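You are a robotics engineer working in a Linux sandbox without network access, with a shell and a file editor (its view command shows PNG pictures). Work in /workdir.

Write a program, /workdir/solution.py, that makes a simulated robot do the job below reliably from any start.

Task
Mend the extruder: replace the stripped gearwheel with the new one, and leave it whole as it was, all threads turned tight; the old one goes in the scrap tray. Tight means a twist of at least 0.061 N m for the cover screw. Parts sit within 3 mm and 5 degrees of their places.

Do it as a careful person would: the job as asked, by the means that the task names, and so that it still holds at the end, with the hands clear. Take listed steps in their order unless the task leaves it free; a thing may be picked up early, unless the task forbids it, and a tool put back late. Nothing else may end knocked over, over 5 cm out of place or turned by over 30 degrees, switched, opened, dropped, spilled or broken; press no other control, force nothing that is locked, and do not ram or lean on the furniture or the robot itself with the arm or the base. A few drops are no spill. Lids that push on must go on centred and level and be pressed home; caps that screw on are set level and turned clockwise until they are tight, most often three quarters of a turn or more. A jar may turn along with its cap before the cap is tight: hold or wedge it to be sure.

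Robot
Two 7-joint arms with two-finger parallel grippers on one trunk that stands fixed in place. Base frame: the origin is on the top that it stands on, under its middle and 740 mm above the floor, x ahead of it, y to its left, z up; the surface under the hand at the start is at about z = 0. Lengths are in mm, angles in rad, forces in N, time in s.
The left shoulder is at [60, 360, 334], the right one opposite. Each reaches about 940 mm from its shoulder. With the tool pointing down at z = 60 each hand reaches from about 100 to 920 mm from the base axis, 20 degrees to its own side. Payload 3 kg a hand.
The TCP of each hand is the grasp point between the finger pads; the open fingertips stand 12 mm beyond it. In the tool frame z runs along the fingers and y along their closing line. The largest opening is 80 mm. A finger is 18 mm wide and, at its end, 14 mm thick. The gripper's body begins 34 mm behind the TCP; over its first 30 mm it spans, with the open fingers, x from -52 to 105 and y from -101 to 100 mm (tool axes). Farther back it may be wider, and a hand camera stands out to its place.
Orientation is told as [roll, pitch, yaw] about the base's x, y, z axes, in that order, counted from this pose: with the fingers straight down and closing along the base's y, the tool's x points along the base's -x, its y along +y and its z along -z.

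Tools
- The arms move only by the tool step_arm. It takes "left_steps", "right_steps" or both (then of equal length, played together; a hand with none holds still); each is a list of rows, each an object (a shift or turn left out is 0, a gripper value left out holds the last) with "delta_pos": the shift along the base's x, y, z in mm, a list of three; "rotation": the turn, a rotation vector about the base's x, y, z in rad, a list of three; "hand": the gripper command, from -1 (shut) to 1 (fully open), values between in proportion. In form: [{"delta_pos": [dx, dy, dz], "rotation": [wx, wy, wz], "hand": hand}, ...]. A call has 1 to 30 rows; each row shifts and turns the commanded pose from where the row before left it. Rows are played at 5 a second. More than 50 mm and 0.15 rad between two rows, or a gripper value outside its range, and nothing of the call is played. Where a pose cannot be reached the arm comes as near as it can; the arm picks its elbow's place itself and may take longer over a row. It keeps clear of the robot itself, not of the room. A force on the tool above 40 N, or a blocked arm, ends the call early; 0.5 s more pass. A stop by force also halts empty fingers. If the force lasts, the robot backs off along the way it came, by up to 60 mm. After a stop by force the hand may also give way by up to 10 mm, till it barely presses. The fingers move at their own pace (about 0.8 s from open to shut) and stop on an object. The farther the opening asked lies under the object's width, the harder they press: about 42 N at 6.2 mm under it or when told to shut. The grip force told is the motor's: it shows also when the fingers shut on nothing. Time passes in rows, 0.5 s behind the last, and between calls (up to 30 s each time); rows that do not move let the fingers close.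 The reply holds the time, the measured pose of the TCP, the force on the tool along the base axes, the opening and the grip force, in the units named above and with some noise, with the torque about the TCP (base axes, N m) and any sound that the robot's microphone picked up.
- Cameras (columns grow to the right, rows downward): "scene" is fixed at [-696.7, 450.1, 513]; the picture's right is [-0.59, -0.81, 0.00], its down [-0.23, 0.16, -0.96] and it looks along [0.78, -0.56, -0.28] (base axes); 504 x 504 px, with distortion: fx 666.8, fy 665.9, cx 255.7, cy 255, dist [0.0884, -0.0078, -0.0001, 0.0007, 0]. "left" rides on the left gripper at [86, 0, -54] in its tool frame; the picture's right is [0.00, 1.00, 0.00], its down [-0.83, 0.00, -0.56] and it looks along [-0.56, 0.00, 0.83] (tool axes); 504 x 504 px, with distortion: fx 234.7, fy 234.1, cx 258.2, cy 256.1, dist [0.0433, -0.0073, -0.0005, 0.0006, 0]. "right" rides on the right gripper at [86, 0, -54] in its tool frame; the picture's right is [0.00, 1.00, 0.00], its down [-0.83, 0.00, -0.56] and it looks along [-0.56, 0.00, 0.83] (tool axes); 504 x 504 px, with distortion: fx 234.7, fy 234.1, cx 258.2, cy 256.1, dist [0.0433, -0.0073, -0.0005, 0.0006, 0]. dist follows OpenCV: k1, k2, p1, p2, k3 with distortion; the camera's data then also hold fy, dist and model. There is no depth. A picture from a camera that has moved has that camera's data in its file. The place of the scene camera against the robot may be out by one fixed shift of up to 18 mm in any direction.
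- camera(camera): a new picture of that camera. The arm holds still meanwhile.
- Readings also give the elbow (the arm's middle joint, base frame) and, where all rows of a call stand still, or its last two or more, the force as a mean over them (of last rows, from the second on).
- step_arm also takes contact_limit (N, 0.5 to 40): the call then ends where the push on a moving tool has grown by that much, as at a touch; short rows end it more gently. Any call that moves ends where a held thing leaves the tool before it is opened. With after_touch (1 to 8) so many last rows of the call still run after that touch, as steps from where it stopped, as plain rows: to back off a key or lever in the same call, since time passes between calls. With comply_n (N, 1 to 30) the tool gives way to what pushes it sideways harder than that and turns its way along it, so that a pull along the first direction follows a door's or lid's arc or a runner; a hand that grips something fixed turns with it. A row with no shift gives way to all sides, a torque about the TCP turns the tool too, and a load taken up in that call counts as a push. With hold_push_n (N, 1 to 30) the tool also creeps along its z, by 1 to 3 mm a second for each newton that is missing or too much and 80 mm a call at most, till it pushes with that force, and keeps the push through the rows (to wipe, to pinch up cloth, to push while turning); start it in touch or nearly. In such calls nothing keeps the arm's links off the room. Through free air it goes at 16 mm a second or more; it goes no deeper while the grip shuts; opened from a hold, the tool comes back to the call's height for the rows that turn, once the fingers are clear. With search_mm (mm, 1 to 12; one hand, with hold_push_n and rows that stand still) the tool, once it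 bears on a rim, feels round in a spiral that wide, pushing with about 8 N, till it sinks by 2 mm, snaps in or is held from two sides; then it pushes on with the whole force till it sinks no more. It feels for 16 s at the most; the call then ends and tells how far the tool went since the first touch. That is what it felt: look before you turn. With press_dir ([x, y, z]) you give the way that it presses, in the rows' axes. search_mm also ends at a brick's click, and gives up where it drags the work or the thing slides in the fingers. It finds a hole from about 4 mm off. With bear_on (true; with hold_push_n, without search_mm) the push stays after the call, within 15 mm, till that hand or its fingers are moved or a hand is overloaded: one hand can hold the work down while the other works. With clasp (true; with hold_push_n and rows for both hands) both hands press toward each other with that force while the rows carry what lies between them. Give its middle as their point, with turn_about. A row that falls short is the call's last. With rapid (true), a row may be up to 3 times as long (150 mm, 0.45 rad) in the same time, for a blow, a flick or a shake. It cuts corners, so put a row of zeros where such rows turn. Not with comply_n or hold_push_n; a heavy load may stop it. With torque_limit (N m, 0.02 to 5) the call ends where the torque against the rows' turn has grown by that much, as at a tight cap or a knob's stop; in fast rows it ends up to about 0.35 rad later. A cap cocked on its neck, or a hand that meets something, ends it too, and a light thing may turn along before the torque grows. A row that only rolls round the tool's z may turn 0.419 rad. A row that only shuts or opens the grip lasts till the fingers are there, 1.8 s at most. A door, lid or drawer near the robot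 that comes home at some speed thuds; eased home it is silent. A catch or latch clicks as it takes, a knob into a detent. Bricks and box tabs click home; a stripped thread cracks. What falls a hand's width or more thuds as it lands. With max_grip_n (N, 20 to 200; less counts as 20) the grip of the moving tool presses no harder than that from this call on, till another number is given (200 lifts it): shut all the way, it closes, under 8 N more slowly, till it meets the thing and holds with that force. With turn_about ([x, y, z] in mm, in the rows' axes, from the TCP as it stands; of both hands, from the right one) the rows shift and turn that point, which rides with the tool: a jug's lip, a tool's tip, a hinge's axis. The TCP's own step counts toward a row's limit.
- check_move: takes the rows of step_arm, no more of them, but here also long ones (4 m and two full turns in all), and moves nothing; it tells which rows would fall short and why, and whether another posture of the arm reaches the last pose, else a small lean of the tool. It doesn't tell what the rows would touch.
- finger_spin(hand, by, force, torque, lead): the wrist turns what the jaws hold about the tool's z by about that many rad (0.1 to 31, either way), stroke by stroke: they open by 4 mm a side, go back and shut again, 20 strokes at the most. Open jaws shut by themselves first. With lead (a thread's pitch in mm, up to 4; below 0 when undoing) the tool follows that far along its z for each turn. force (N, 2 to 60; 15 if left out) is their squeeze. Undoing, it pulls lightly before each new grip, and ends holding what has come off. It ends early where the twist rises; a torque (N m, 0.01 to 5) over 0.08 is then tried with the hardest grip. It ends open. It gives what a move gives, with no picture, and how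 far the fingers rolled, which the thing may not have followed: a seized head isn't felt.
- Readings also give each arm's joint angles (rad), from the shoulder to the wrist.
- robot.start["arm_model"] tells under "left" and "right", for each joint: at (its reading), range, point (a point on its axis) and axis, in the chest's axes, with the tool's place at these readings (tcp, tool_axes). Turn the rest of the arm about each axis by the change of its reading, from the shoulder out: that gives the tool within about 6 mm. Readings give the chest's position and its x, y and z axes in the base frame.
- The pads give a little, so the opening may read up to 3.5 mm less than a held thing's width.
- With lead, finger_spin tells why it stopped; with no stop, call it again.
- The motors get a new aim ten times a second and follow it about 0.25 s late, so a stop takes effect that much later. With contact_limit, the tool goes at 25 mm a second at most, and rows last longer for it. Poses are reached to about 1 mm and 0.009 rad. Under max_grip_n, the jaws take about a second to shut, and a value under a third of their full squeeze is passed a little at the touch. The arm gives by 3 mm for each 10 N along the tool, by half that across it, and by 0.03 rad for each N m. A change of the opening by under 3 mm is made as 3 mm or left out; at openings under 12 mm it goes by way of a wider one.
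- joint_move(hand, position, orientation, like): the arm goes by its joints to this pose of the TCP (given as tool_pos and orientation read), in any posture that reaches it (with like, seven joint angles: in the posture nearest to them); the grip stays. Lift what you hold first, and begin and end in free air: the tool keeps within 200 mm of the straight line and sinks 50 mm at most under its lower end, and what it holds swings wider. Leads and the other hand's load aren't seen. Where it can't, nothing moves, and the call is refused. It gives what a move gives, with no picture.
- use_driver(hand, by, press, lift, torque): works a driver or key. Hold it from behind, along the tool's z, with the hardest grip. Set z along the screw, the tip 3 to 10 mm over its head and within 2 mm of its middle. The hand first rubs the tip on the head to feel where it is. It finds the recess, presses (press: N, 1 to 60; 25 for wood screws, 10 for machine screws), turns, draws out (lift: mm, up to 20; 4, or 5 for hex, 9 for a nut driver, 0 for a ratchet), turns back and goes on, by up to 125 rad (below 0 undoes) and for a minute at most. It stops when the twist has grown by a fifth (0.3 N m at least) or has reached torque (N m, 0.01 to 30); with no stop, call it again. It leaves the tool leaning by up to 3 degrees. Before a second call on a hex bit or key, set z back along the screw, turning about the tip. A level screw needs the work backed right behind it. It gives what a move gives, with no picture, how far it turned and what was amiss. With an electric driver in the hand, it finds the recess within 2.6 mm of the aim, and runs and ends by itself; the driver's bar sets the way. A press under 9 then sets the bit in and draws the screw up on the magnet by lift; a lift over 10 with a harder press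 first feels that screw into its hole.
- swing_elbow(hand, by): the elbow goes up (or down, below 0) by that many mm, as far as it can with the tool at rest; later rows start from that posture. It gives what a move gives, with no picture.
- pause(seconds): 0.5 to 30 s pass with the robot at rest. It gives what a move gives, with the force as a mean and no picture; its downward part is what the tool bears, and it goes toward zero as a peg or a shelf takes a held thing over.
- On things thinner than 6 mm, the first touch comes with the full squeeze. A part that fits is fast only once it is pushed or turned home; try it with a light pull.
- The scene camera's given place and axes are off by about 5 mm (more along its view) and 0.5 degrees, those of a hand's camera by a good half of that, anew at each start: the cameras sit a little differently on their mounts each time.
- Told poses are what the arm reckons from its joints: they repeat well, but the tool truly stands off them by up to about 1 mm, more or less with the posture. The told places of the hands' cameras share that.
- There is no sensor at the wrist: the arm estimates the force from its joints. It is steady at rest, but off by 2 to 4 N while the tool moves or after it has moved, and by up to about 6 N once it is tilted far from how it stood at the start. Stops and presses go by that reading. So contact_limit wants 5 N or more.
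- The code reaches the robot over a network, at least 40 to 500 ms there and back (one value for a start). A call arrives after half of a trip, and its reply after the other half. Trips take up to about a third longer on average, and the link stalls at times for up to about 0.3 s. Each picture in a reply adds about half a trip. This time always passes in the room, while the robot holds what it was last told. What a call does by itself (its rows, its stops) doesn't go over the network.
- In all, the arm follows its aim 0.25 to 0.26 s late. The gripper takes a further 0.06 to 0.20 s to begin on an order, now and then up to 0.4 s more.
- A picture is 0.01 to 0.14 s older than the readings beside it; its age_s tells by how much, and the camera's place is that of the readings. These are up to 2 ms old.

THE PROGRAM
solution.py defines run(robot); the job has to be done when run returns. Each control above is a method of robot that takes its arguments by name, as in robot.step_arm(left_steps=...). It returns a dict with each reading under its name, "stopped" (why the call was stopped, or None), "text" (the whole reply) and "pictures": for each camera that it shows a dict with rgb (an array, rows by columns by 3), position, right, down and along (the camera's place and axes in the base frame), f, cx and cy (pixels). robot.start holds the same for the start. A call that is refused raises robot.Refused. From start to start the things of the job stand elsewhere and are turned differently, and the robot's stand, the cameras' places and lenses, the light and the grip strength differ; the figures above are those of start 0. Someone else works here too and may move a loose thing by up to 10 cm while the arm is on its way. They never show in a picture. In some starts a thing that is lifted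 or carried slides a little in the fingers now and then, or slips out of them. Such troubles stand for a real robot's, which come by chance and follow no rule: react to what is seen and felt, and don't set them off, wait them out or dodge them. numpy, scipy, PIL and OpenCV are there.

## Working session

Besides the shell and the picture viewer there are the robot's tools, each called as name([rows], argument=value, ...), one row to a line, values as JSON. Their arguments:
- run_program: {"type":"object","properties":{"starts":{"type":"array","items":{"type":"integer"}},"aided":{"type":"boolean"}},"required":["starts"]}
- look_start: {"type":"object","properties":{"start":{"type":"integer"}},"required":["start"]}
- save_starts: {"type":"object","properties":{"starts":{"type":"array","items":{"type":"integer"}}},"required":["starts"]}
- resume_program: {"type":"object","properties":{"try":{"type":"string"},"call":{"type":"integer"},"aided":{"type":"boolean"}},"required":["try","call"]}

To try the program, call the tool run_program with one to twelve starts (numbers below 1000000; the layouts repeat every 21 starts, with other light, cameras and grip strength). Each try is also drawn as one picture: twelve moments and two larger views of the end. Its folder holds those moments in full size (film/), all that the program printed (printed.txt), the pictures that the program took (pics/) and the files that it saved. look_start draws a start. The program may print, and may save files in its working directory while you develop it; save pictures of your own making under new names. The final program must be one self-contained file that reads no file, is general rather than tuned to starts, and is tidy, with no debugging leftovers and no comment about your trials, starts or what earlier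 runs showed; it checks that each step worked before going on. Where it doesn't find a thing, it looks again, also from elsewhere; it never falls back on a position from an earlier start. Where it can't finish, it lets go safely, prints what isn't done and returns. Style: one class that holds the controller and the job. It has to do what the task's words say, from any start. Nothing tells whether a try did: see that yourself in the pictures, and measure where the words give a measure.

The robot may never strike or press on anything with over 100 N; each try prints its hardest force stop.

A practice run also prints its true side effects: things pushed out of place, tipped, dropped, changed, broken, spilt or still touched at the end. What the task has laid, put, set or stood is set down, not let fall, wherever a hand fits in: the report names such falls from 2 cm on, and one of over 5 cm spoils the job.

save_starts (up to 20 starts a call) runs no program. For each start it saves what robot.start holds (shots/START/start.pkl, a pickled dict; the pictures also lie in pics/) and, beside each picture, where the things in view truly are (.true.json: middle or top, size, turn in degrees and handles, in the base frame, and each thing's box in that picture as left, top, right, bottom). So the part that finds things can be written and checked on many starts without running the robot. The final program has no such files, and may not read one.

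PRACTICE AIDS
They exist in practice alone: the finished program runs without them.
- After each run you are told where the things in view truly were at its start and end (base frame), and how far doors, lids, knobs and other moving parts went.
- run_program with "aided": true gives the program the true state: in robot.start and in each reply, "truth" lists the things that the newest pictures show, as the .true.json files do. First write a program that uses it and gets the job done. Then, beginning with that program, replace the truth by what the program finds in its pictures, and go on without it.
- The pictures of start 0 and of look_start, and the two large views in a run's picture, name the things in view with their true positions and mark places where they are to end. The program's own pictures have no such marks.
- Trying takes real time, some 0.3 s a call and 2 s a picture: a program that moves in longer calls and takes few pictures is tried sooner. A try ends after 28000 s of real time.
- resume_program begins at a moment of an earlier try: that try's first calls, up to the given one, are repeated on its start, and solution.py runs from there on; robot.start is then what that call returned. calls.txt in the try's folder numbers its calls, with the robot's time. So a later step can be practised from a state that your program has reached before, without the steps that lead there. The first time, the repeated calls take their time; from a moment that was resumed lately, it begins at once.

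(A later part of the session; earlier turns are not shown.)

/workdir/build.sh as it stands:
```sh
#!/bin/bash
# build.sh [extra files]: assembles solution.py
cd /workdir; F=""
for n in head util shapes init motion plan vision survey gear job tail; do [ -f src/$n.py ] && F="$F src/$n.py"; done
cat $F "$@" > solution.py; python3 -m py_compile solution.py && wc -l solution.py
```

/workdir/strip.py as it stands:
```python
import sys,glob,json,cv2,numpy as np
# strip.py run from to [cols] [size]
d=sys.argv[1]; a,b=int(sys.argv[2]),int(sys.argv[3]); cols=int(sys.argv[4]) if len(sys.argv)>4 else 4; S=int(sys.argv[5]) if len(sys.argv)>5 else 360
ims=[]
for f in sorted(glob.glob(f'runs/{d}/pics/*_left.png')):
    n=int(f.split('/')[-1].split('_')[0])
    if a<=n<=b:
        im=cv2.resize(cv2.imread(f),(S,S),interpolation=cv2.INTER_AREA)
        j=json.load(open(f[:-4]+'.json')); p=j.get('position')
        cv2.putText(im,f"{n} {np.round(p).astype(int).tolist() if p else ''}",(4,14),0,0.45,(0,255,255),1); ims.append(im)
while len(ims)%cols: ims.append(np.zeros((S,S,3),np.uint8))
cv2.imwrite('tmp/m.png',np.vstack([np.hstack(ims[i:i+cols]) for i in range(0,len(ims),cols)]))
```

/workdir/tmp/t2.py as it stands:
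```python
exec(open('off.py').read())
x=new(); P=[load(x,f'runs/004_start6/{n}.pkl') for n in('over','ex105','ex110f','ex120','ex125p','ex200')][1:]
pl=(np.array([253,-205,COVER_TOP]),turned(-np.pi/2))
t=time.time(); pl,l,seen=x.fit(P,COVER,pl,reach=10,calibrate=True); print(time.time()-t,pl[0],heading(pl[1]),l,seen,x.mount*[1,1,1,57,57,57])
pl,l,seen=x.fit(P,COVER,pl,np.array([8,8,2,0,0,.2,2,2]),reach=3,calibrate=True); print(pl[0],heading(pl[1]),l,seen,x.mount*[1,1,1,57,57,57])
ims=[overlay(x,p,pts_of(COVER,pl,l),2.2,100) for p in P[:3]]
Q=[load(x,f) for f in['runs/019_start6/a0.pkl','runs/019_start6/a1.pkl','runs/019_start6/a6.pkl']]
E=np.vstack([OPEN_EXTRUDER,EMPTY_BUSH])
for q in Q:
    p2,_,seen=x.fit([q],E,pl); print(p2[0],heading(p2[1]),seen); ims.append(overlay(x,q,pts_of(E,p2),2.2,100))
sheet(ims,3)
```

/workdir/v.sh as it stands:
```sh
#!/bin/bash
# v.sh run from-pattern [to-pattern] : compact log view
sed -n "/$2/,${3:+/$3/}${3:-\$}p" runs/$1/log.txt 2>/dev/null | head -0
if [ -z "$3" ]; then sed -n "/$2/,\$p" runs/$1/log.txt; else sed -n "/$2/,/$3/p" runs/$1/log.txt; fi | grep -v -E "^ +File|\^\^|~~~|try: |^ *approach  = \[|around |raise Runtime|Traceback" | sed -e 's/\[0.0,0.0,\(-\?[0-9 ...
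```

View /workdir/tmp/m.png

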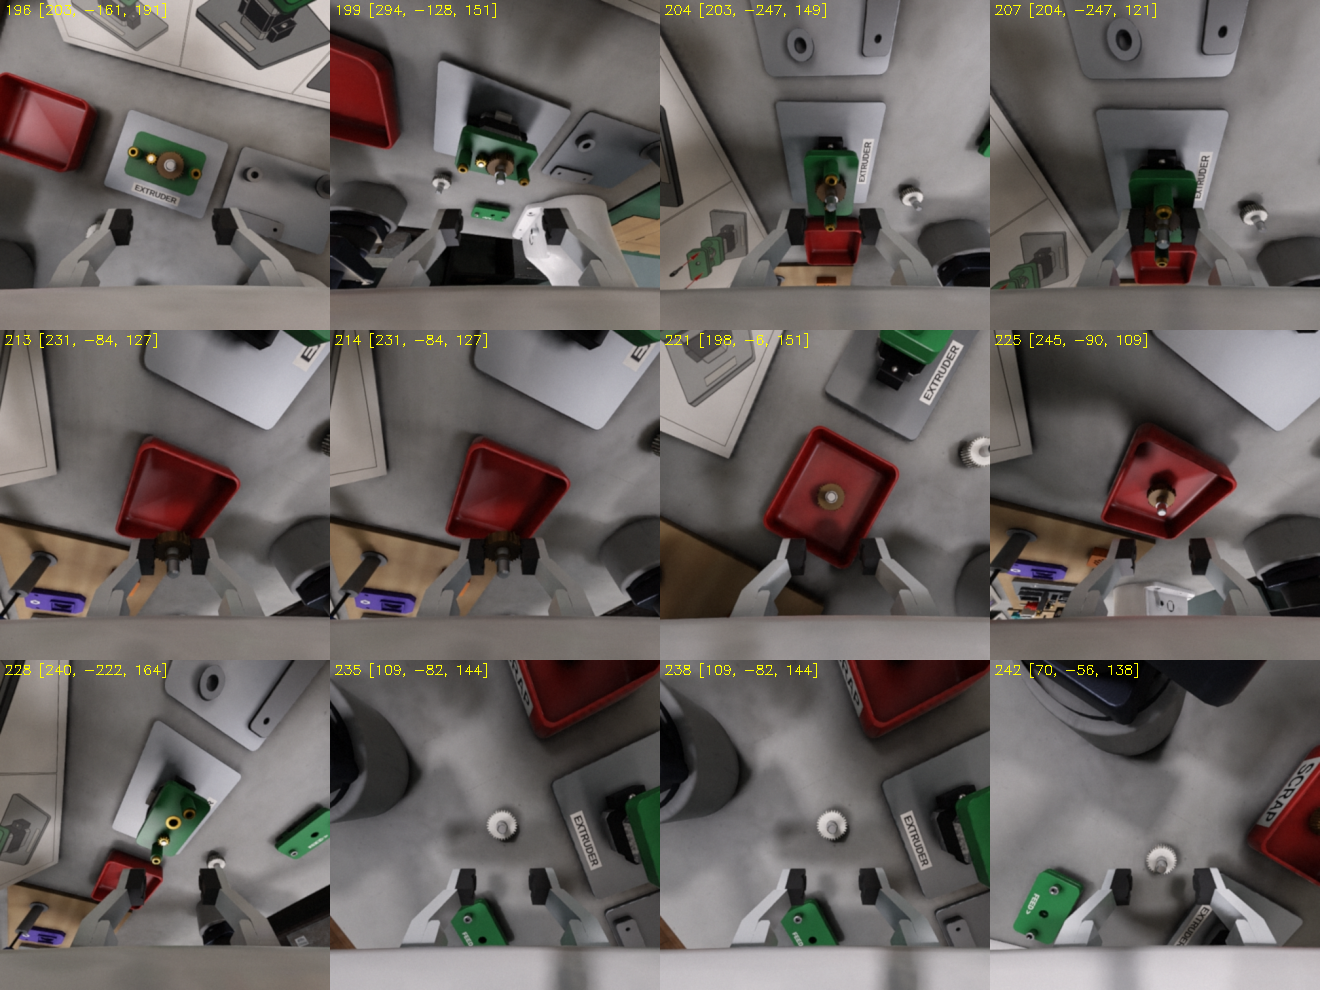

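```bash
cd /workdir; python3 strip.py 047_start209 242 280 4 330; ./build.sh dev.py
```

```text
1771 solution.py
```

View /workdir/tmp/m.png

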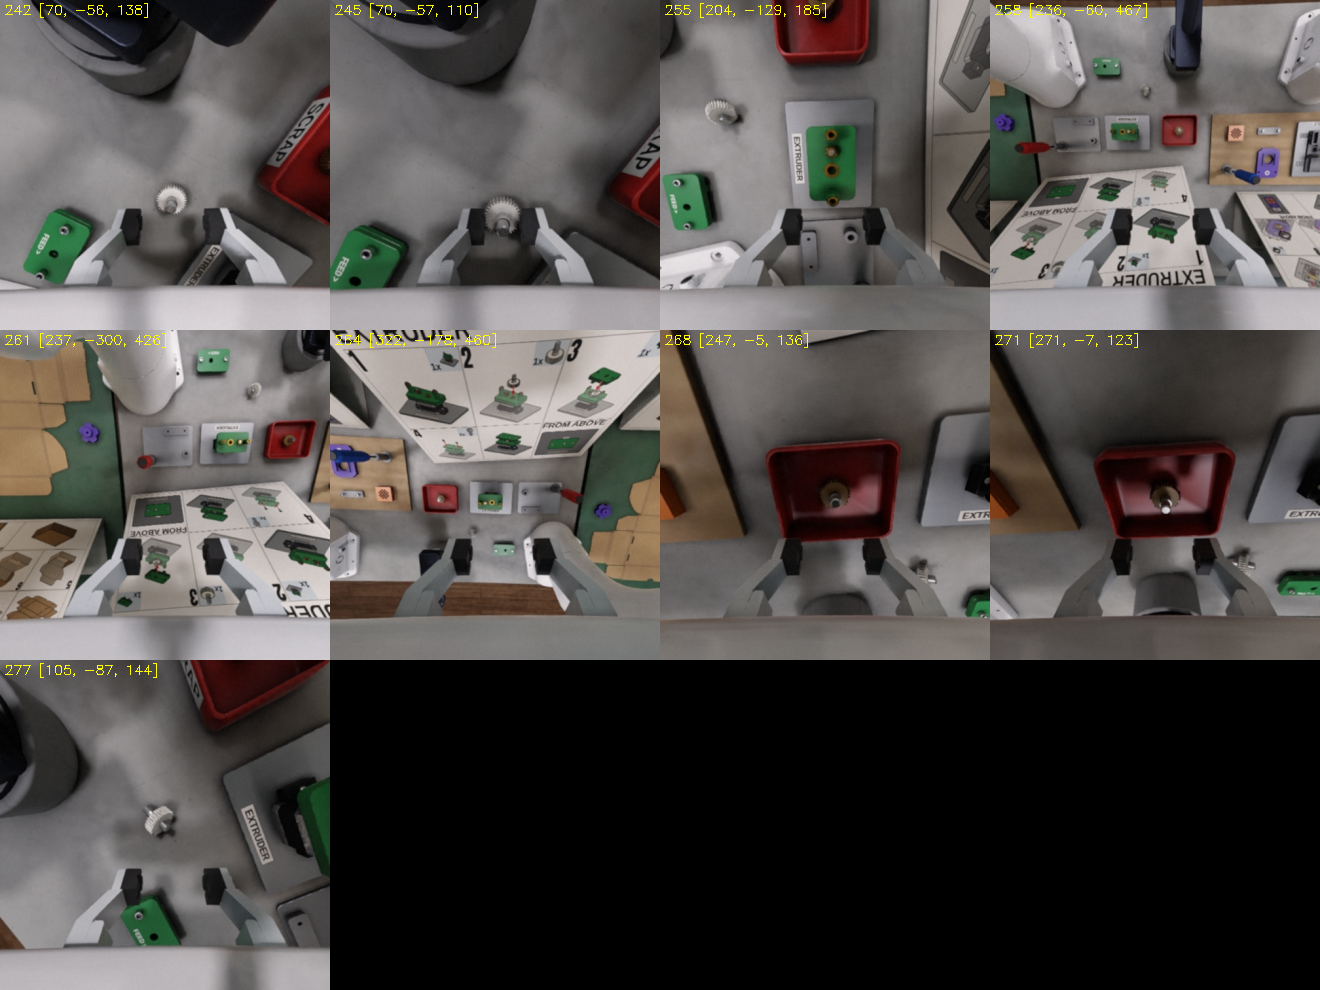

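run_program(starts=[209,20], aided=true)

```text
start 209: the program ran to its end; ended at 1252 s after 565 calls; force stops 0; side effects: none; picture: runs/048_start209/film.png
truly, at the start (base frame, mm): gearwheel middle [98.0, -106.0, 16.0], turned 178.0 degrees; extruder cover middle [203.0, -155.0, 70.0], turned -90.0 degrees; cover screw middle [203.0, -128.0, 75.0], turned -90.0 degrees; cover screw middle [203.0, -182.0, 75.0], turned -90.0 degrees; scrap top [198.0, -5.0, 4.0], turned -90.0 degrees; red hex driver middle [242.0, -349.0, 78.0], turned -89.0 degrees; extruder leaflet middle [416.0, -192.0, 133.0], turned -85.0 degrees; tool stand middle [208.0, -304.0, 23.0], turned -89.0 degrees; purple knob middle [175.0, -501.0, 10.0], turned -75.0 degrees; mailer leaflet middle [504.0, -710.0, 133.0], turned -90.0 degrees; blue hex driver middle [313.0, 140.0, 83.0], turned -90.0 degrees; brown mailer left lid wing middle [226.0, -602.0, 2.0], turned to 0.0 degrees (shut 90.0, open 0.0); brown mailer tuck flap middle [310.0, -710.0, 2.0], turned to -0.0 degrees (shut 90.0, open 0.0); extruder body middle [203.0, -155.0, 37.0], turned -90.0 degrees; brown mailer lid middle [225.0, -710.0, 2.0], turned to -0.0 degrees (shut 90.0, open 0.0)
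truly, at the end (base frame, mm): gearwheel middle [101.0, -184.0, 13.0], turned 45.0 degrees; extruder cover middle [29.0, -202.0, 8.0], turned -90.0 degrees; cover screw middle [29.0, -175.0, 13.0], turned 113.0 degrees; cover screw middle [30.0, -229.0, 13.0], turned 43.0 degrees; stripped gearwheel middle [198.0, -5.0, 20.0], turned -79.0 degrees; scrap top [198.0, -5.0, 4.0], turned -90.0 degrees; blue hex driver middle [313.0, 140.0, 83.0], turned -90.0 degrees; extruder leaflet middle [416.0, -192.0, 133.0], turned -85.0 degrees; extruder body middle [203.0, -155.0, 37.0], turned -90.0 degrees; scrap tray middle [198.0, -5.0, 13.0], turned -90.0 degrees; red hex driver middle [242.0, -349.0, 78.0], turned -89.0 degrees; fan grille middle [208.0, 155.0, 16.0], turned -90.0 degrees; tool stand middle [208.0, -304.0, 23.0], turned -89.0 degrees; brown mailer right inner wall middle [45.0, -902.0, 2.0], turned to 0.0 degrees (shut 90.0, open 0.0); brown mailer right wall top middle [45.0, -870.0, 2.0], turned to 0.0 degrees (shut 90.0, open 0.0); blue pulley middle [175.0, -918.0, 10.0], turned -90.0 degrees
truly, parts that move: brown mailer left lid wing turns from 90 (shut) to 0 (open) degrees: 0 at the start, 0 to 0 on the way, 0 at the end; brown mailer tuck flap turns from 90 (shut) to 0 (open) degrees: -0 at the start, -0 to -0 on the way, -0 at the end; brown mailer lid turns from 90 (shut) to 0 (open) degrees: -0 at the start, -0 to -0 on the way, -0 at the end; brown mailer left inner wall turns from 90 (shut) to 0 (open) degrees: 0 at the start, 0 to 0 on the way, 0 at the end; brown mailer left wall top turns from 90 (shut) to 0 (open) degrees: 0 at the start, 0 to 0 on the way, 0 at the end; brown mailer right front ear turns from 90 (shut) to 0 (open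) degrees: -0 at the start, -0 to -0 on the way, -0 at the end; brown mailer left outer wall turns from 90 (shut) to 0 (open) degrees: 0 at the start, 0 to 0 on the way, 0 at the end; brown mailer left back ear turns from 90 (shut) to 0 (open) degrees: 0 at the start, 0 to 0 on the way, 0 at the end

start 20: the program ran to its end; ended at 754 s after 404 calls; force stops 0; side effects: none; picture: runs/048_start20/film.png
truly, at the start (base frame, mm): gearwheel middle [98.0, -106.0, 16.0], turned 178.0 degrees; extruder cover middle [203.0, -155.0, 70.0], turned -90.0 degrees; cover screw middle [203.0, -128.0, 75.0], turned -90.0 degrees; cover screw middle [203.0, -182.0, 75.0], turned -90.0 degrees; stripped gearwheel middle [203.0, -160.0, 62.0], turned -90.0 degrees; scrap top [198.0, -5.0, 4.0], turned -90.0 degrees; extruder leaflet middle [416.0, -192.0, 133.0], turned -85.0 degrees; red hex driver middle [242.0, -349.0, 78.0], turned -89.0 degrees; mailer leaflet middle [504.0, -710.0, 133.0], turned -90.0 degrees; purple knob middle [175.0, -501.0, 10.0], turned -75.0 degrees; brown mailer left lid wing middle [226.0, -602.0, 2.0], turned to 0.0 degrees (shut 90.0, open 0.0); tool stand middle [208.0, -304.0, 23.0], turned -89.0 degrees; brown mailer tuck flap middle [310.0, -710.0, 2.0], turned to -0.0 degrees (shut 90.0, open 0.0); brown mailer lid middle [225.0, -710.0, 2.0], turned to -0.0 degrees (shut 90.0, open 0.0)
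truly, at the end (base frame, mm): gearwheel middle [203.0, -160.0, 62.0], turned 139.0 degrees; extruder cover middle [203.0, -155.0, 70.0], turned -90.0 degrees; cover screw middle [203.0, -128.0, 75.0], turned -154.0 degrees; cover screw middle [203.0, -182.0, 75.0], turned 138.0 degrees; stripped gearwheel middle [198.0, -5.0, 20.0], turned -68.0 degrees; scrap top [198.0, -5.0, 4.0], turned -90.0 degrees; extruder leaflet middle [416.0, -192.0, 133.0], turned -85.0 degrees; extruder body middle [203.0, -155.0, 37.0], turned -90.0 degrees; scrap tray middle [198.0, -5.0, 13.0], turned -90.0 degrees; red hex driver middle [242.0, -349.0, 78.0], turned -89.0 degrees; fan grille middle [208.0, 155.0, 16.0], turned -90.0 degrees; tool stand middle [208.0, -304.0, 23.0], turned -89.0 degrees; brown mailer right inner wall middle [45.0, -902.0, 2.0], turned to 0.0 degrees (shut 90.0, open 0.0); brown mailer right wall top middle [45.0, -870.0, 2.0], turned to 0.0 degrees (shut 90.0, open 0.0); blue pulley middle [175.0, -918.0, 10.0], turned -90.0 degrees; brown mailer right outer wall middle [45.0, -837.0, 2.0], turned to 0.0 degrees (shut 90.0, open 0.0)
truly, parts that move: brown mailer left lid wing turns from 90 (shut) to 0 (open) degrees: 0 at the start, 0 to 0 on the way, 0 at the end; brown mailer tuck flap turns from 90 (shut) to 0 (open) degrees: -0 at the start, -0 to -0 on the way, -0 at the end; brown mailer lid turns from 90 (shut) to 0 (open) degrees: -0 at the start, -0 to -0 on the way, -0 at the end; brown mailer left inner wall turns from 90 (shut) to 0 (open) degrees: 0 at the start, 0 to 0 on the way, 0 at the end; brown mailer left wall top turns from 90 (shut) to 0 (open) degrees: 0 at the start, 0 to 0 on the way, 0 at the end; brown mailer left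 back ear turns from 90 (shut) to 0 (open) degrees: 0 at the start, 0 to 0 on the way, 0 at the end; brown mailer right inner wall turns from 90 (shut) to 0 (open) degrees: 0 at the start, 0 to 0 on the way, 0 at the end; brown mailer right wall top turns from 90 (shut) to 0 (open) degrees: 0 at the start, 0 to 0 on the way, 0 at the end
```

```bash
cd /workdir && python3 dg.py 048 | sed -E 's/ weak[0-9.]+//g; s/(ref )+/ref /g' | cut -c1-3000
```

```text
048_start20 survey 
  take_off_cover@40 ts(0 7.50) [4.3,0.1] ts(1 7.38) [4.4,4.3] survey lift_offC gripC W-0.70 W-0.70 set_aside t13.3 
  scrap_old_gear@292 find grip g1.45 g1.44 put_in_tray t25.0 find 
  fit_new_gear@344 find grip insert feel_home t76.2 t69.9 t69.9 find 
  put_on_cover@421 pick_upC findC seeC ref gripC seatC feel_home t75.7 t75.7 
  tighten_screws@489 ts(0 -6.50) [0.2,4.1] ts(1 -6.50) [0.2,0] ts(1 -1.00) TQ ts(0 -1.25) TQ [0.2,0.2] shift_extruder gripC The extruder is mended. 
  withdraw@751 END 404 753.4
048_start209 survey 
  take_off_cover@36 ts(0 7.50) [4.2,0.2] ts(1 7.25) [4.1,4.6] survey lift_offC gripC W1.00 W0.20 set_aside t13.7 
  scrap_old_gear@262 find g1.36 g0.99 g0.85 g1.12 g1.37 g0.89 g0.57 g1.00 grip g1.32 g1.27 put_in_tray t26.1 find 
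  fit_new_gear@346 find ref grip insert {'stopped': 'stopped in row 6 (left hand): the held thing left the tool; the commanded pose} approach=None insert_gear=False find survey g0.88 g0.81 g0.70 g0.77 g0.51 g0.49 g0.57 g0.66 g0.66 g0.68 g0.66 g0.62 g0.45 g0.67 g0.72 g0.75 g0.37 g0.53 g0.59 g0.67 g0.73 g0.54 g1.51 grip g0.73 grip_gear=False find g0.62 g0.57 g0.62 g1.00 g0.43 g0.54 g0.59 g0.56 survey g0.75 g0.92 g0.67 g0.69 g0.50 g0.60 g0.53 g0.69 g1.54 g0.74 g0.67 g0.68 g0.57 g0.55 g0.55 g0.64 g0.64 g0.17 g0.45 g0.39 g0.43 g0.87 g0.97 g0.89 g1.15 g0.80 g0.84 g0.89 g1.26 grip approach=None grip_gear=False find g0.77 g0.76 g1.23 g1.32 g0.79 g0.74 g1.31 g1.25 grip approach=None grip_gear=False find g0.80 g0.98 g1.21 g1.29 g0.71 g0.83 g1.18 g1.24 grip ref approach=None grip_gear=False find g0.71 g0.86 g1.26 g1.28 g0.77 g0.90 g1.22 g1.30 grip ref g0.44 grip_gear=False find g0.44 g0.63 g0.68 g0.62 survey g0.76 g0.82 g0.76 g0.77 g0.49 g0.49 g0.63 g0.52 g0.69 g0.73 g0.57 g0.66 g0.09 g0.28 g0.30 g0.37 g0.54 g0.73 g0.64 g0.76 g0.55 g0.64 g0.53 g0.72 g0.82 g0.89 g0.86 g1.23 g0.88 g0.92 g0.88 g1.33 grip approach=None grip_gear=False find g0.73 g0.84 g0.85 g1.34 g0.80 g0.83 g0.79 g1.27 grip approach=None grip_gear=False find g0.83 g0.85 g1.21 g1.25 g0.73 g0.86 g1.25 g1.33 grip approach=None grip_gear=False find g0.80 g0.92 g1.27 g1.27 g0.79 g0.89 g1.22 g1.32 grip approach=None grip_gear=False find g0.81 g0.88 g1.24 g1.26 g0.78 g0.87 g1.25 g1.27 grip g0.45 grip_gear=False ref find g0.72 g0.86 g1.15 g1.17 g0.73 g0.84 g1.19 g1.10 grip g0.30 grip_gear=False Stopped, as the new gearwheel did not go in. Not done: fitting the new gearwheel, putting on the cover, tightening the screws, setting the extruder back in its  
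  withdraw@1246 END 565 1251.7
```

```bash
cd /workdir && W=200 ./v.sh 048_start209 '> fit_new_gear' | head -150
```

```text
> fit_new_gear t=346.1 
pic30 t=349.6 [197.1,-146.6,110.3,-4.2,0] w=37.2
fit = (<[203.6,-154.9,78.3] -89.4> [0.71]) 
> find_gear t=349.6 (new gearwheel)
! t=349.6 check_move {'left hand would fall short': "row 26 (row 26: the arm would meet the robot's body; short by 12.0 mm and 0.017 rad; no clear posture reaches the last pose from here; it does with
joint_move t=356.3 [-0.398, -0.295, -1.176]
joint_move t=366.6 [1.094, -0.314, -2.646]
pic31 t=372.8 [85.6,-135.4,60.4,-2.0,0.4] w=37.2
pic32 t=374.0 [85.6,-135.4,60.5,-2.0,0.4] w=37.2
fit_gear = (<[98.8,-105.6,4.6] [0,1.3,-150.1]> 1.95) 
brownness = 0.014542289 
> grip_gear t=374.0 
pic33 t=381.1 [100.2,-107.5,54.2,-0.9,0.4] w=37.2
fit_gear = (<[97.5,-105.3,4.6] 0> 1.58) 
fit_gear = (<[98.2,-106.1,3.5] 0> 1.64) 
lower ([99.41,-107.59,25.52,-0.9,0.4]) = -0.02 
hold = True 
pic34 t=385.8 [99.6,-108.0,25.6,-0.9,0.4] w=24.2 new[97,-105,16]y174t0
fit_gear = (<[96.8,-105.2,2.5] [0,0.2,-51.7]> 1.58) 
sight_held_gear = [-1.09,12.65,-0.39] 
grip_gear = True cpu 5
> insert_gear t=389.0 
! t=391.1 step_arm {'stopped': 'stopped in row 6 (left hand): the held thing left the tool; the commanded pose is now the measured one'} [165.1, -142.2, 106.5] [0.9, 0.6, -0.6]
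approach = None 
insert_gear = False 
pic35 t=394.8 [209.1,-186.6,101.6,-1.4,0.4] w=36.9 new[101,-184,13]y45t90
fit = (<[203.5,-155.3,78.3] -89.8> [0.94]) 
> find_gear t=394.8 (new gearwheel)
> survey t=394.8 
pic36 t=397.9 [289.9,-59.7,380.2,0,0.45] w=36.9
pic37 t=400.2 [300.1,-300.0,344.9,0,0.35] w=36.9
pic38 t=406.0 [260.2,-180.3,379.5,-3.1,0.35] w=36.9
gear_spots = ([112.0,-186.0,11.0] [196.0,-4.0,11.0] [168.0,-142.0,11.0] [96.0,-170.0,11.0] [196.0,-108.0,11.0] [248.0,-146.0,11.0] [230.0,-260.0,11.0]) 
pic39 t=411.0 [103.9,-192.9,69.3,-2.4,0] w=36.9
pic40 t=412.1 [104.1,-192.9,69.5,-2.4,0] w=36.9
fit_gear = (<[116.0,-178.8,-1.0] [0,6.6,122.5]> 0.88) 
fit_gear = (<[118.9,-173.2,0] [0,30.2,-141.0]> 0.81) 
fit_gear = (<[105.9,-184.5,20.0] [-180.0,58.6,-119.4]> 0.70) 
fit_gear = (<[112.2,-174.7,17.2] [0,78.1,-65.2]> 0.77) 
pic41 t=425.7 [153.2,-194.3,86.6,-0.2,0.6] w=36.9
pic42 t=430.1 [115.7,-195.8,68.8,-1.2,0] w=36.9
fit_gear = (<[114.9,-178.8,-1.2] [0,5.6,105.4]> 0.51) 
fit_gear = (<[111.5,-175.8,11.5] [0,44.4,-73.9]> 0.49) cpu 6
fit_gear = (<[103.0,-186.9,16.3] [-180.0,59.3,-118.4]> 0.57) cpu 6
fit_gear = (<[110.8,-191.2,8.0] [0,74.0,136.3]> 0.66) cpu 6
pic43 t=454.9 [207.8,-34.5,60.4,-1.2,0.4] w=36.9
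pic44 t=456.8 [199.3,-13.6,69.2,-1.2,0] w=36.9
fit_gear = (<[197.8,-6.6,4.2] [0,2.6,89.2]> 1.58) 
brownness = 0.56514424 
pic45 t=461.1 [218.4,-198.7,102.6,-1.2,0.6] w=36.9
pic46 t=463.5 [203.0,-159.2,120.4,-1.2,-0.2] w=36.9
fit_gear = (<[206.7,-166.7,50.9] [0,11.3,119.5]> 0.66) 
fit_gear = (<[215.2,-150.0,61.4] [0,38.2,-121.0]> 0.68) 
fit_gear = (<[203.3,-161.9,68.8] [-180.0,51.4,-102.5]> 0.66) 
fit_gear = (<[202.8,-168.6,62.5] [0,75.2,81.5]> 0.62) cpu 3
pic47 t=475.8 [183.3,-180.7,134.2,-1.19,0.6] w=36.9
pic48 t=478.1 [162.3,-136.2,97.3,-0.8,0] w=36.9
fit_gear = (<[158.3,-140.1,7.5] [0,2.6,46.6]> 0.45) 
fit_gear = (<[161.3,-130.2,11.7] [0,31.1,-122.1]> 0.67) cpu 3
fit_gear = (<[168.0,-153.6,23.3] [-180.0,63.3,-103.1]> 0.72) cpu 3
fit_gear = (<[172.3,-129.3,13.7] [0,67.8,-100.8]> 0.75) cpu 3
pic49 t=496.9 [155.1,-102.9,53.4,-4.39,0.6] w=36.9
pic50 t=502.4 [167.4,-150.6,96.6,-4.8,0] w=36.9
fit_gear = (<[159.7,-133.8,8.0] [0,4.5,116.7]> 0.37) cpu 3
fit_gear = (<[169.1,-135.9,10.4] [0,36.7,-108.4]> 0.53) cpu 6
fit_gear = (<[157.9,-145.1,21.0] [180.0,68.0,-96.4]> 0.59) cpu 7
fit_gear = (<[174.4,-124.5,8.7] [0,76.3,-95.7]> 0.67) cpu 7
pic51 t=528.3 [96.7,-170.8,70.2,-4.2,-0.2] w=36.9
pic52 t=529.6 [96.8,-170.8,70.2,-4.2,-0.2] w=36.9
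fit_gear = (<[95.8,-180.6,-0.2] [0,5.9,26.4]> 0.73) 
fit_gear = (<[104.2,-173.8,5.6] [0,40.3,120.2]> 0.54) cpu 4
fit_gear = (<[86.8,-169.5,12.6] [180.0,77.7,135.9]> 1.51) cpu 3
brownness = 0.09246206 
> grip_gear t=529.6 
pic53 t=550.2 [97.3,-176.3,46.0,0.34,0.3] w=42.9
fit_gear = (<[89.4,-172.1,12.6] [180.0,77.7,135.9]> 0.73) 
grip_gear = False 
pic54 t=553.7 [223.6,-146.9,106.5,0.4,0.2] w=42.9
fit = (<[203.7,-155.5,78.3] -89.8> [0.88]) 
> find_gear t=553.7 (new gearwheel)
pic55 t=556.2 [132.4,-160.8,85.6,0.41,0.6] w=42.9
pic56 t=558.1 [114.8,-168.5,65.3,0.41,0.2] w=42.9
fit_gear = (<[104.1,-175.6,-1.3] [0,4.2,60.0]> 0.62) 
fit_gear = (<[87.2,-184.3,-0.2] [0,41.5,53.3]> 0.57) cpu 4
fit_gear = (<[95.2,-173.4,14.9] [-180.0,64.1,53.3]> 0.62) cpu 3
fit_gear = (<[95.0,-169.0,5.8] [0,65.1,-63.0]> 1.00) cpu 4
pic57 t=574.8 [97.5,-185.1,96.4,-1.2,0.2] w=42.9
pic58 t=576.4 [98.5,-186.7,68.0,-1.19,0] w=42.9
fit_gear = (<[103.8,-175.4,1.8] [0,3.4,60.0]> 0.43) 
fit_gear = (<[93.5,-177.3,2.0] [0,42.4,-38.7]> 0.54) cpu 6
fit_gear = (<[87.2,-179.4,23.2] [-180.0,59.6,-154.8]> 0.59) cpu 6
fit_gear = (<[107.1,-163.9,15.9] [0,77.0,-140.7]> 0.56) cpu 6
> survey t=576.4 
pic59 t=600.5 [290.4,-60.2,379.3,0,0.45] w=42.9
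pic60 t=602.8 [299.3,-300.4,345.4,0,0.35] w=42.9
pic61 t=608.5 [260.3,-179.7,379.9,-3.09,0.35] w=42.9
gear_spots = ([112.0,-184.0,11.0] [198.0,-2.0,11.0] [82.0,-186.0,11.0] [74.0,-208.0,11.0] [58.0,-224.0,11.0] [96.0,-168.0,11.0] [58.0,-178.0,11.0]) 
pic62 t=614.2 [104.3,-190.6,68.7,-2.39,0] w=42.9
pic63 t=615.5 [104.5,-190.6,68.9,-2.39,0] w=42.9
fit_gear = (<[114.0,-178.5,-1.0] [0,4.0,94.6]> 0.75) 
fit_gear = (<[123.1,-174.2,6.6] [0,40.4,-153.0]> 0.92) 
fit_gear = (<[104.3,-185.7,21.1] [-180.0,54.6,-119.7]> 0.67) 
fit_gear = (<[122.0,-182.2,16.0] [0,73.9,154.3]> 0.69) 
pic64 t=631.4 [152.6,-192.8,87.0,-0.19,0.6] w=42.9
pic65 t=635.8 [115.6,-193.4,69.2,-1.19,0] w=42.9
fit_gear = (<[116.9,-174.9,2.5] [0,5.6,-148.3]> 0.50) 
fit_gear = (<[110.4,-178.4,9.1] [0,26.2,-128.6]> 0.60) cpu 5
fit_gear = (<[102.9,-186.9,16.3] [180.0,58.5,-120.0]> 0.53) cpu 7
fit_gear = (<[110.4,-191.4,8.0] [0,74.4,135.4]> 0.69) cpu 7
pic66 t=660.7 [209.6,-32.5,60.5,-1.2,0.4] w=42.9
pic67 t=662.5 [201.6,-11.6,68.9,-1.19,0] w=42.9
fit_gear = (<[197.9,-5.7,4.0] -87.1> 1.54) 
brownness = 0.56083035 
pic68 t=667.3 [218.5,-199.0,103.3,-1.19,0.6] w=42.9
pic69 t=669.7 [203.0,-159.2,120.0,-1.19,-0.2] w=42.9
fit_gear = (<[206.2,-166.6,50.9] [0,11.4,117.0]> 0.74) 
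fit_gear = (<[215.7,-151.6,60.2] [0,37.8,-122.5]> 0.67) cpu 4
fit_gear = (<[202.9,-162.0,72.3] [-180.0,55.5,-104.8]> 0.68) cpu 3
fit_gear = (<[194.2,-157.9,66.0] [0,73.9,22.0]> 0.57) cpu 4
pic70 t=685.6 [123.8,-186.1,86.7,0,0.6] w=42.9
pic71 t=687.6 [102.7,-177.6,66.3,0.41,0.2] w=42.9
fit_gear = (<[89.8,-181.4,-0.5] [0,7.1,143.5]> 0.55) 
fit_gear = (<[85.4,-187.0,1.7] [0,38.1,55.8]> 0.55) cpu 3
fit_gear = (<[92.0,-176.2,23.4] [180.0,62.6,41.8]> 0.64) cpu 4
fit_gear = (<[81.8,-188.4,9.2] [0,67.5,48.8]> 0.64) cpu 3
pic72 t=700.6 [103.7,-195.1,60.5,0.41,0.4] w=42.9
pic73 t=701.8 [103.6,-195.1,60.4,0.41,0.4] w=42.9
fit_gear = (<[66.5,-215.5,9.5] [0,7.8,-30.7]> 0.17) 
fit_gear = (<[80.0,-196.6,10.5] [0,37.3,-77.2]> 0.45) 
fit_gear = (<[85.5,-209.7,24.5] [180.0,61.5,-59.3]> 0.39) 
fit_gear = (<[73.9,-188.9,16.7] [0,77.4,-74.9]> 0.43) 
pic74 t=713.2 [96.0,-208.5,53.3,0.41,0.6] w=42.9
pic75 t=714.3 [95.9,-208.5,53.3,0.41,0.6] w=42.9
fit_gear = (<[54.8,-219.4,3.0] [0,15.7,94.4]> 0.87) 
fit_gear = (<[54.7,-228.0,1.7] [0,35.9,92.5]> 0.97) cpu 4
fit_gear = (<[53.9,-213.5,22.9] [180.0,72.3,89.3]> 0.89) 
fit_gear = (<[53.3,-235.5,16.0] [0,73.9,88.5]> 1.15) 
pic76 t=726.3 [96.6,-207.7,53.2,0.41,0.6] w=42.9
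pic77 t=727.4 [96.6,-207.7,53.1,0.41,0.6] w=42.9
fit_gear = (<[54.5,-218.1,0.5] [0,14.5,92.2]> 0.80) 
fit_gear = (<[56.0,-226.7,10.0] [0,36.4,94.8]> 0.84) cpu 7
fit_gear = (<[54.0,-211.5,22.6] [180.0,73.9,90.0]> 0.89) cpu 6
fit_gear = (<[53.9,-224.3,18.5] [0,75.7,89.6]> 1.26) cpu 5
brownness = -0.010676687 
> grip_gear t=727.4 
approach = None 
grip_gear = False 
pic78 t=752.1 [223.1,-146.7,106.9,0.41,0.2] w=42.9
fit = (<[203.8,-155.2,78.3] -89.7> [0.89]) 
> find_gear t=752.1 (new gearwheel)
```

```bash
cd /workdir && cat src/gear.py && cat t2.py && cat off.py
```

```text
    # ------------------------------------------------------------------ seeing a gearwheel

    @staticmethod
    def line_map(picture, sigma):
        """For each pixel, the products of the shade's slopes, whatever the contrast there."""
        shade = np.log(blurred(picture["image"].mean(2), 0.5) + 12)
        x, y = cv2.Sobel(shade, -1, 1, 0, scale=1 / 8), cv2.Sobel(shade, -1, 0, 1, scale=1 / 8)
        contrast = 0.5 * (x * x + y * y + blurred(x * x + y * y, 2)) + 0.02 ** 2
        return blurred(np.dstack([x * x, 2 * x * y, y * y]) / contrast[..., None], sigma)

    def gear_scores(self, picture, lines, middles, axes):
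        """How well the picture's lines agree with a gearwheel that has its disc at each middle, along each axis."""
        radius, angle, height = GEAR_MARKS[:, :3].T
        outward, around = turned(angle)[:, :, 0], turned(angle)[:, :, 1]
        view = unit(self.camera_place(picture)[0] - middles)
        rise = (view * axes).sum(1)[:, None]
        front = unit(view - rise * axes)
        frames = np.stack([front, np.cross(axes, front), axes], 1)
        points = middles[:, None] + (radius[:, None] * outward + (height - DISC_MIDDLE)[:, None] * UP) @ frames
        ways = (GEAR_MARKS[:, 3:4] * outward + GEAR_MARKS[:, 4:5] * around + GEAR_MARKS[:, 5:6] * UP) @ frames
        pixels = self.project(picture, points)
        u, v = np.moveaxis(unit(self.project(picture, points + 0.3 * ways) - pixels), -1, 0)
        strength = (sample(lines, pixels) * np.stack([v * v, -u * v, u * u], -1)).sum(-1)
        from_side, from_end, from_anywhere, weight = GEAR_MARKS[:, 6:].T
        facing = from_side * np.cos(angle) * np.sqrt(1.001 - rise ** 2) + from_end * rise + from_anywhere
        return (strength * (3 * facing).clip(0, 1)) @ weight

    def fit_gear(self, pictures, middles, axes, slack, frame=np.eye(3)):
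        """Fit a gearwheel to the pictures, from guesses at its disc's middle and its axis.

        slack tells how far the best guess may be off: a shift along the frame's axes, and a turn about them.
        Returns the place and a score.
        """
        middles, axes = np.atleast_2d(middles, axes)
        guesses, changes, spread = np.arange(len(middles)), np.zeros((len(middles), 6)), 1.0
        for sigma in (2.0, 1.3, 0.8, 0.5):
            maps = [self.line_map(picture, sigma) for picture in pictures]
            for _ in range(4):
                parents = self.random.integers(len(guesses), size=250)
                offspring = changes[parents] + self.random.normal(0, spread, (250, 6)) * (np.array(slack) > 0)
                guesses, changes = np.r_[guesses, guesses[parents]], np.vstack([changes, offspring])
                shifts, turns = ((changes * slack).reshape(-1, 2, 3) @ frame.T).transpose(1, 0, 2)
                tried = middles[guesses] + shifts, Rotation.from_rotvec(turns).apply(axes[guesses])
                scores = np.mean([self.gear_scores(*pair, *tried) for pair in zip(pictures, maps)], 0)
                best = np.argsort(0.02 * length(changes) ** 2 - scores)[:int(8 + 30 * spread)]
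                guesses, changes, spread = guesses[best], changes[best], 0.78 * spread
        middle, axis = tried[0][best[0]], tried[1][best[0]]
        return gear_place(middle, turned(np.arctan2(axis[1], axis[0]), np.arccos(min(axis[2], 1)))), scores[best[0]]

    def gear_near(self, pictures, point):
        """The place and the score of the gearwheel that fits best near the point, however it lies."""
        middles = point + grid(np.arange(-9, 10, 2.25), np.arange(-9, 10, 2.25), [0, 3.5, 8])
        best = None
        for leans in GEAR_LEANS:
            axes = np.unique(turned(*grid(np.arange(18) * np.pi / 9, leans).T)[:, :, 2].round(6), axis=0)
            spot, lean = grid(np.arange(len(middles)), np.arange(len(axes))).T
            fit = self.fit_gear(pictures, middles[spot], unit(axes)[lean], [1.5, 1.5, 2, 0.12, 0.12, 0.12])
            best = max(best or fit, fit, key=lambda fit: fit[1])
            if best[1] > GEAR_PLAIN:
                break
        return best

    def brownness(self, pictures, place):
        """How brown a gearwheel is: the stripped one is, the new one is grey."""
        points = grid([-8, 0, 8], [-8, 0, 8], [8, 14]) @ place[1].T + place[0]
        return np.median([sample(tint(picture["image"], BRASS), self.project(picture, points[None]))
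                          for picture in pictures])
import sys,pickle,glob,cv2,numpy as np
# t2.py run n1 n2 ... : crops of dev pictures
r=sys.argv[1]; ims=[]
for n in sys.argv[2:]:
    f=glob.glob(f'runs/{r}/p{int(n):03d}_*.pkl')[0]; p,d=pickle.load(open(f,'rb')); im=cv2.convertScaleAbs(p['rgb'][...,::-1].copy(),alpha=1.25)
    cv2.putText(im,f.split('/')[-1][:-4],(4,14),0,0.5,(0,255,255),1); ims.append(im)
c=3 if len(ims)!=4 else 2
while len(ims)%c: ims.append(0*ims[0])
cv2.imwrite('tmp/m.png',np.vstack([np.hstack(ims[i:i+c]) for i in range(0,len(ims),c)]))
# offline harness: builds the class from src/ and loads saved pictures
import pickle,glob,time,os,sys
PARTS=[n for n in 'head util shapes init motion plan vision survey gear job tail'.split() if os.path.exists(f'src/{n}.py')]
exec(''.join(open(f'src/{n}.py').read() for n in PARTS))
np.set_printoptions(suppress=True,precision=2,linewidth=170)
class FakeRobot:
    def __init__(s,st): s.start=st
def new():
    st=pickle.load(open('shots/0/start.pkl','rb')); return ExtruderRepair(FakeRobot(st))
def load(x,f):
    p,d=pickle.load(open(f,'rb')); p=dict(p)
    p['axes']=np.array([p['right'],p['down'],p['along']])
    p['hand']=(np.array(d['left_tool_pos']),Rotation.from_euler('xyz',d['left_orientation']).as_matrix()@FINGERS_DOWN)
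    p['width']=d['left_gripper_width']; p['truth']=d.get('truth',[]); p['file']=f
    x.develop(p); return p
def true(p,name):
    T=[t for t in p['truth'] if t['name']==name]; return T[0] if T else None
def overlay(x,p,pts,s=3,half=90,gain=1.4,mask=True,centre=None):
    uv=x.project(p,pts); c=np.round(uv.mean(0) if centre is None else x.project(p,centre)).astype(int); o=np.clip(c-half,0,504-2*half)
    im=p['rgb'][o[1]:o[1]+2*half,o[0]:o[0]+2*half,::-1]
    im=cv2.convertScaleAbs(cv2.resize(im,None,fx=s,fy=s,interpolation=cv2.INTER_CUBIC),alpha=gain)
    if mask:
        m=cv2.resize(p['clear'][o[1]:o[1]+2*half,o[0]:o[0]+2*half],None,fx=s,fy=s)<0.5; im[m,0]=np.minimum(im[m,0].astype(int)+50,255)
    for u,v in (uv-o+0.5)*s-0.5: cv2.circle(im,(int(u*16),int(v*16)),10,(255,0,255),-1,cv2.LINE_AA,4)
    cv2.putText(im,p['file'][5:-4],(2,12),0,0.4,(0,255,255)); return im
def sheet(ims,cols,name='tmp/m.png'):
    ims=list(ims)
    while len(ims)%cols: ims.append(0*ims[0])
    cv2.imwrite(name,np.vstack([np.hstack(ims[i:i+cols]) for i in range(0,len(ims),cols)]))
def pts_of(edges,place): return edges[:,:3]@place[1].T+place[0]
def ld(f,x=None):
    x=x or new(); p,d=pickle.load(open(f,'rb')); x.mount=d['mount']; x.mount_slack=np.zeros(6); x.balance=d['balance']; x.load=d['load']
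    return x,load(x,f),d
import json
def raw(x,run,n,width=80):
    j=json.load(open(f'runs/{run}/pics/{n:03d}_left.json')); p={k:(np.array(v) if isinstance(v,list) else v) for k,v in j.items()}
    p['rgb']=cv2.imread(f'runs/{run}/pics/{n:03d}_left.png')[...,::-1].copy(); p['axes']=np.array([p['right'],p['down'],p['along']])
    C=np.array([[0,1,0],[-0.83,0,-0.5576],[-0.5576,0,0.83]]); F=p['axes'].T@C
    p['hand']=(p['position']-F@CAMERA_PLACE,F); p['width']=width; p['file']=f'runs/{run}/{n}....'; x.develop(p); return p
def mapimg(m,s=2,x0=0,x1=440,y0=-560,y1=160):
    i0,i1,j0,j1=(x0+80)//2,(x1+80)//2,(y0+720)//2,(y1+720)//2
    return cv2.resize(np.uint8(np.clip(m[i0:i1,j0:j1],0,255))[::-1,::-1],None,fx=s,fy=s,interpolation=cv2.INTER_NEAREST)
def mappt(p,s=2,x1=440,y1=160): return int((y1-p[1])/2*s),int((x1-p[0])/2*s)
```

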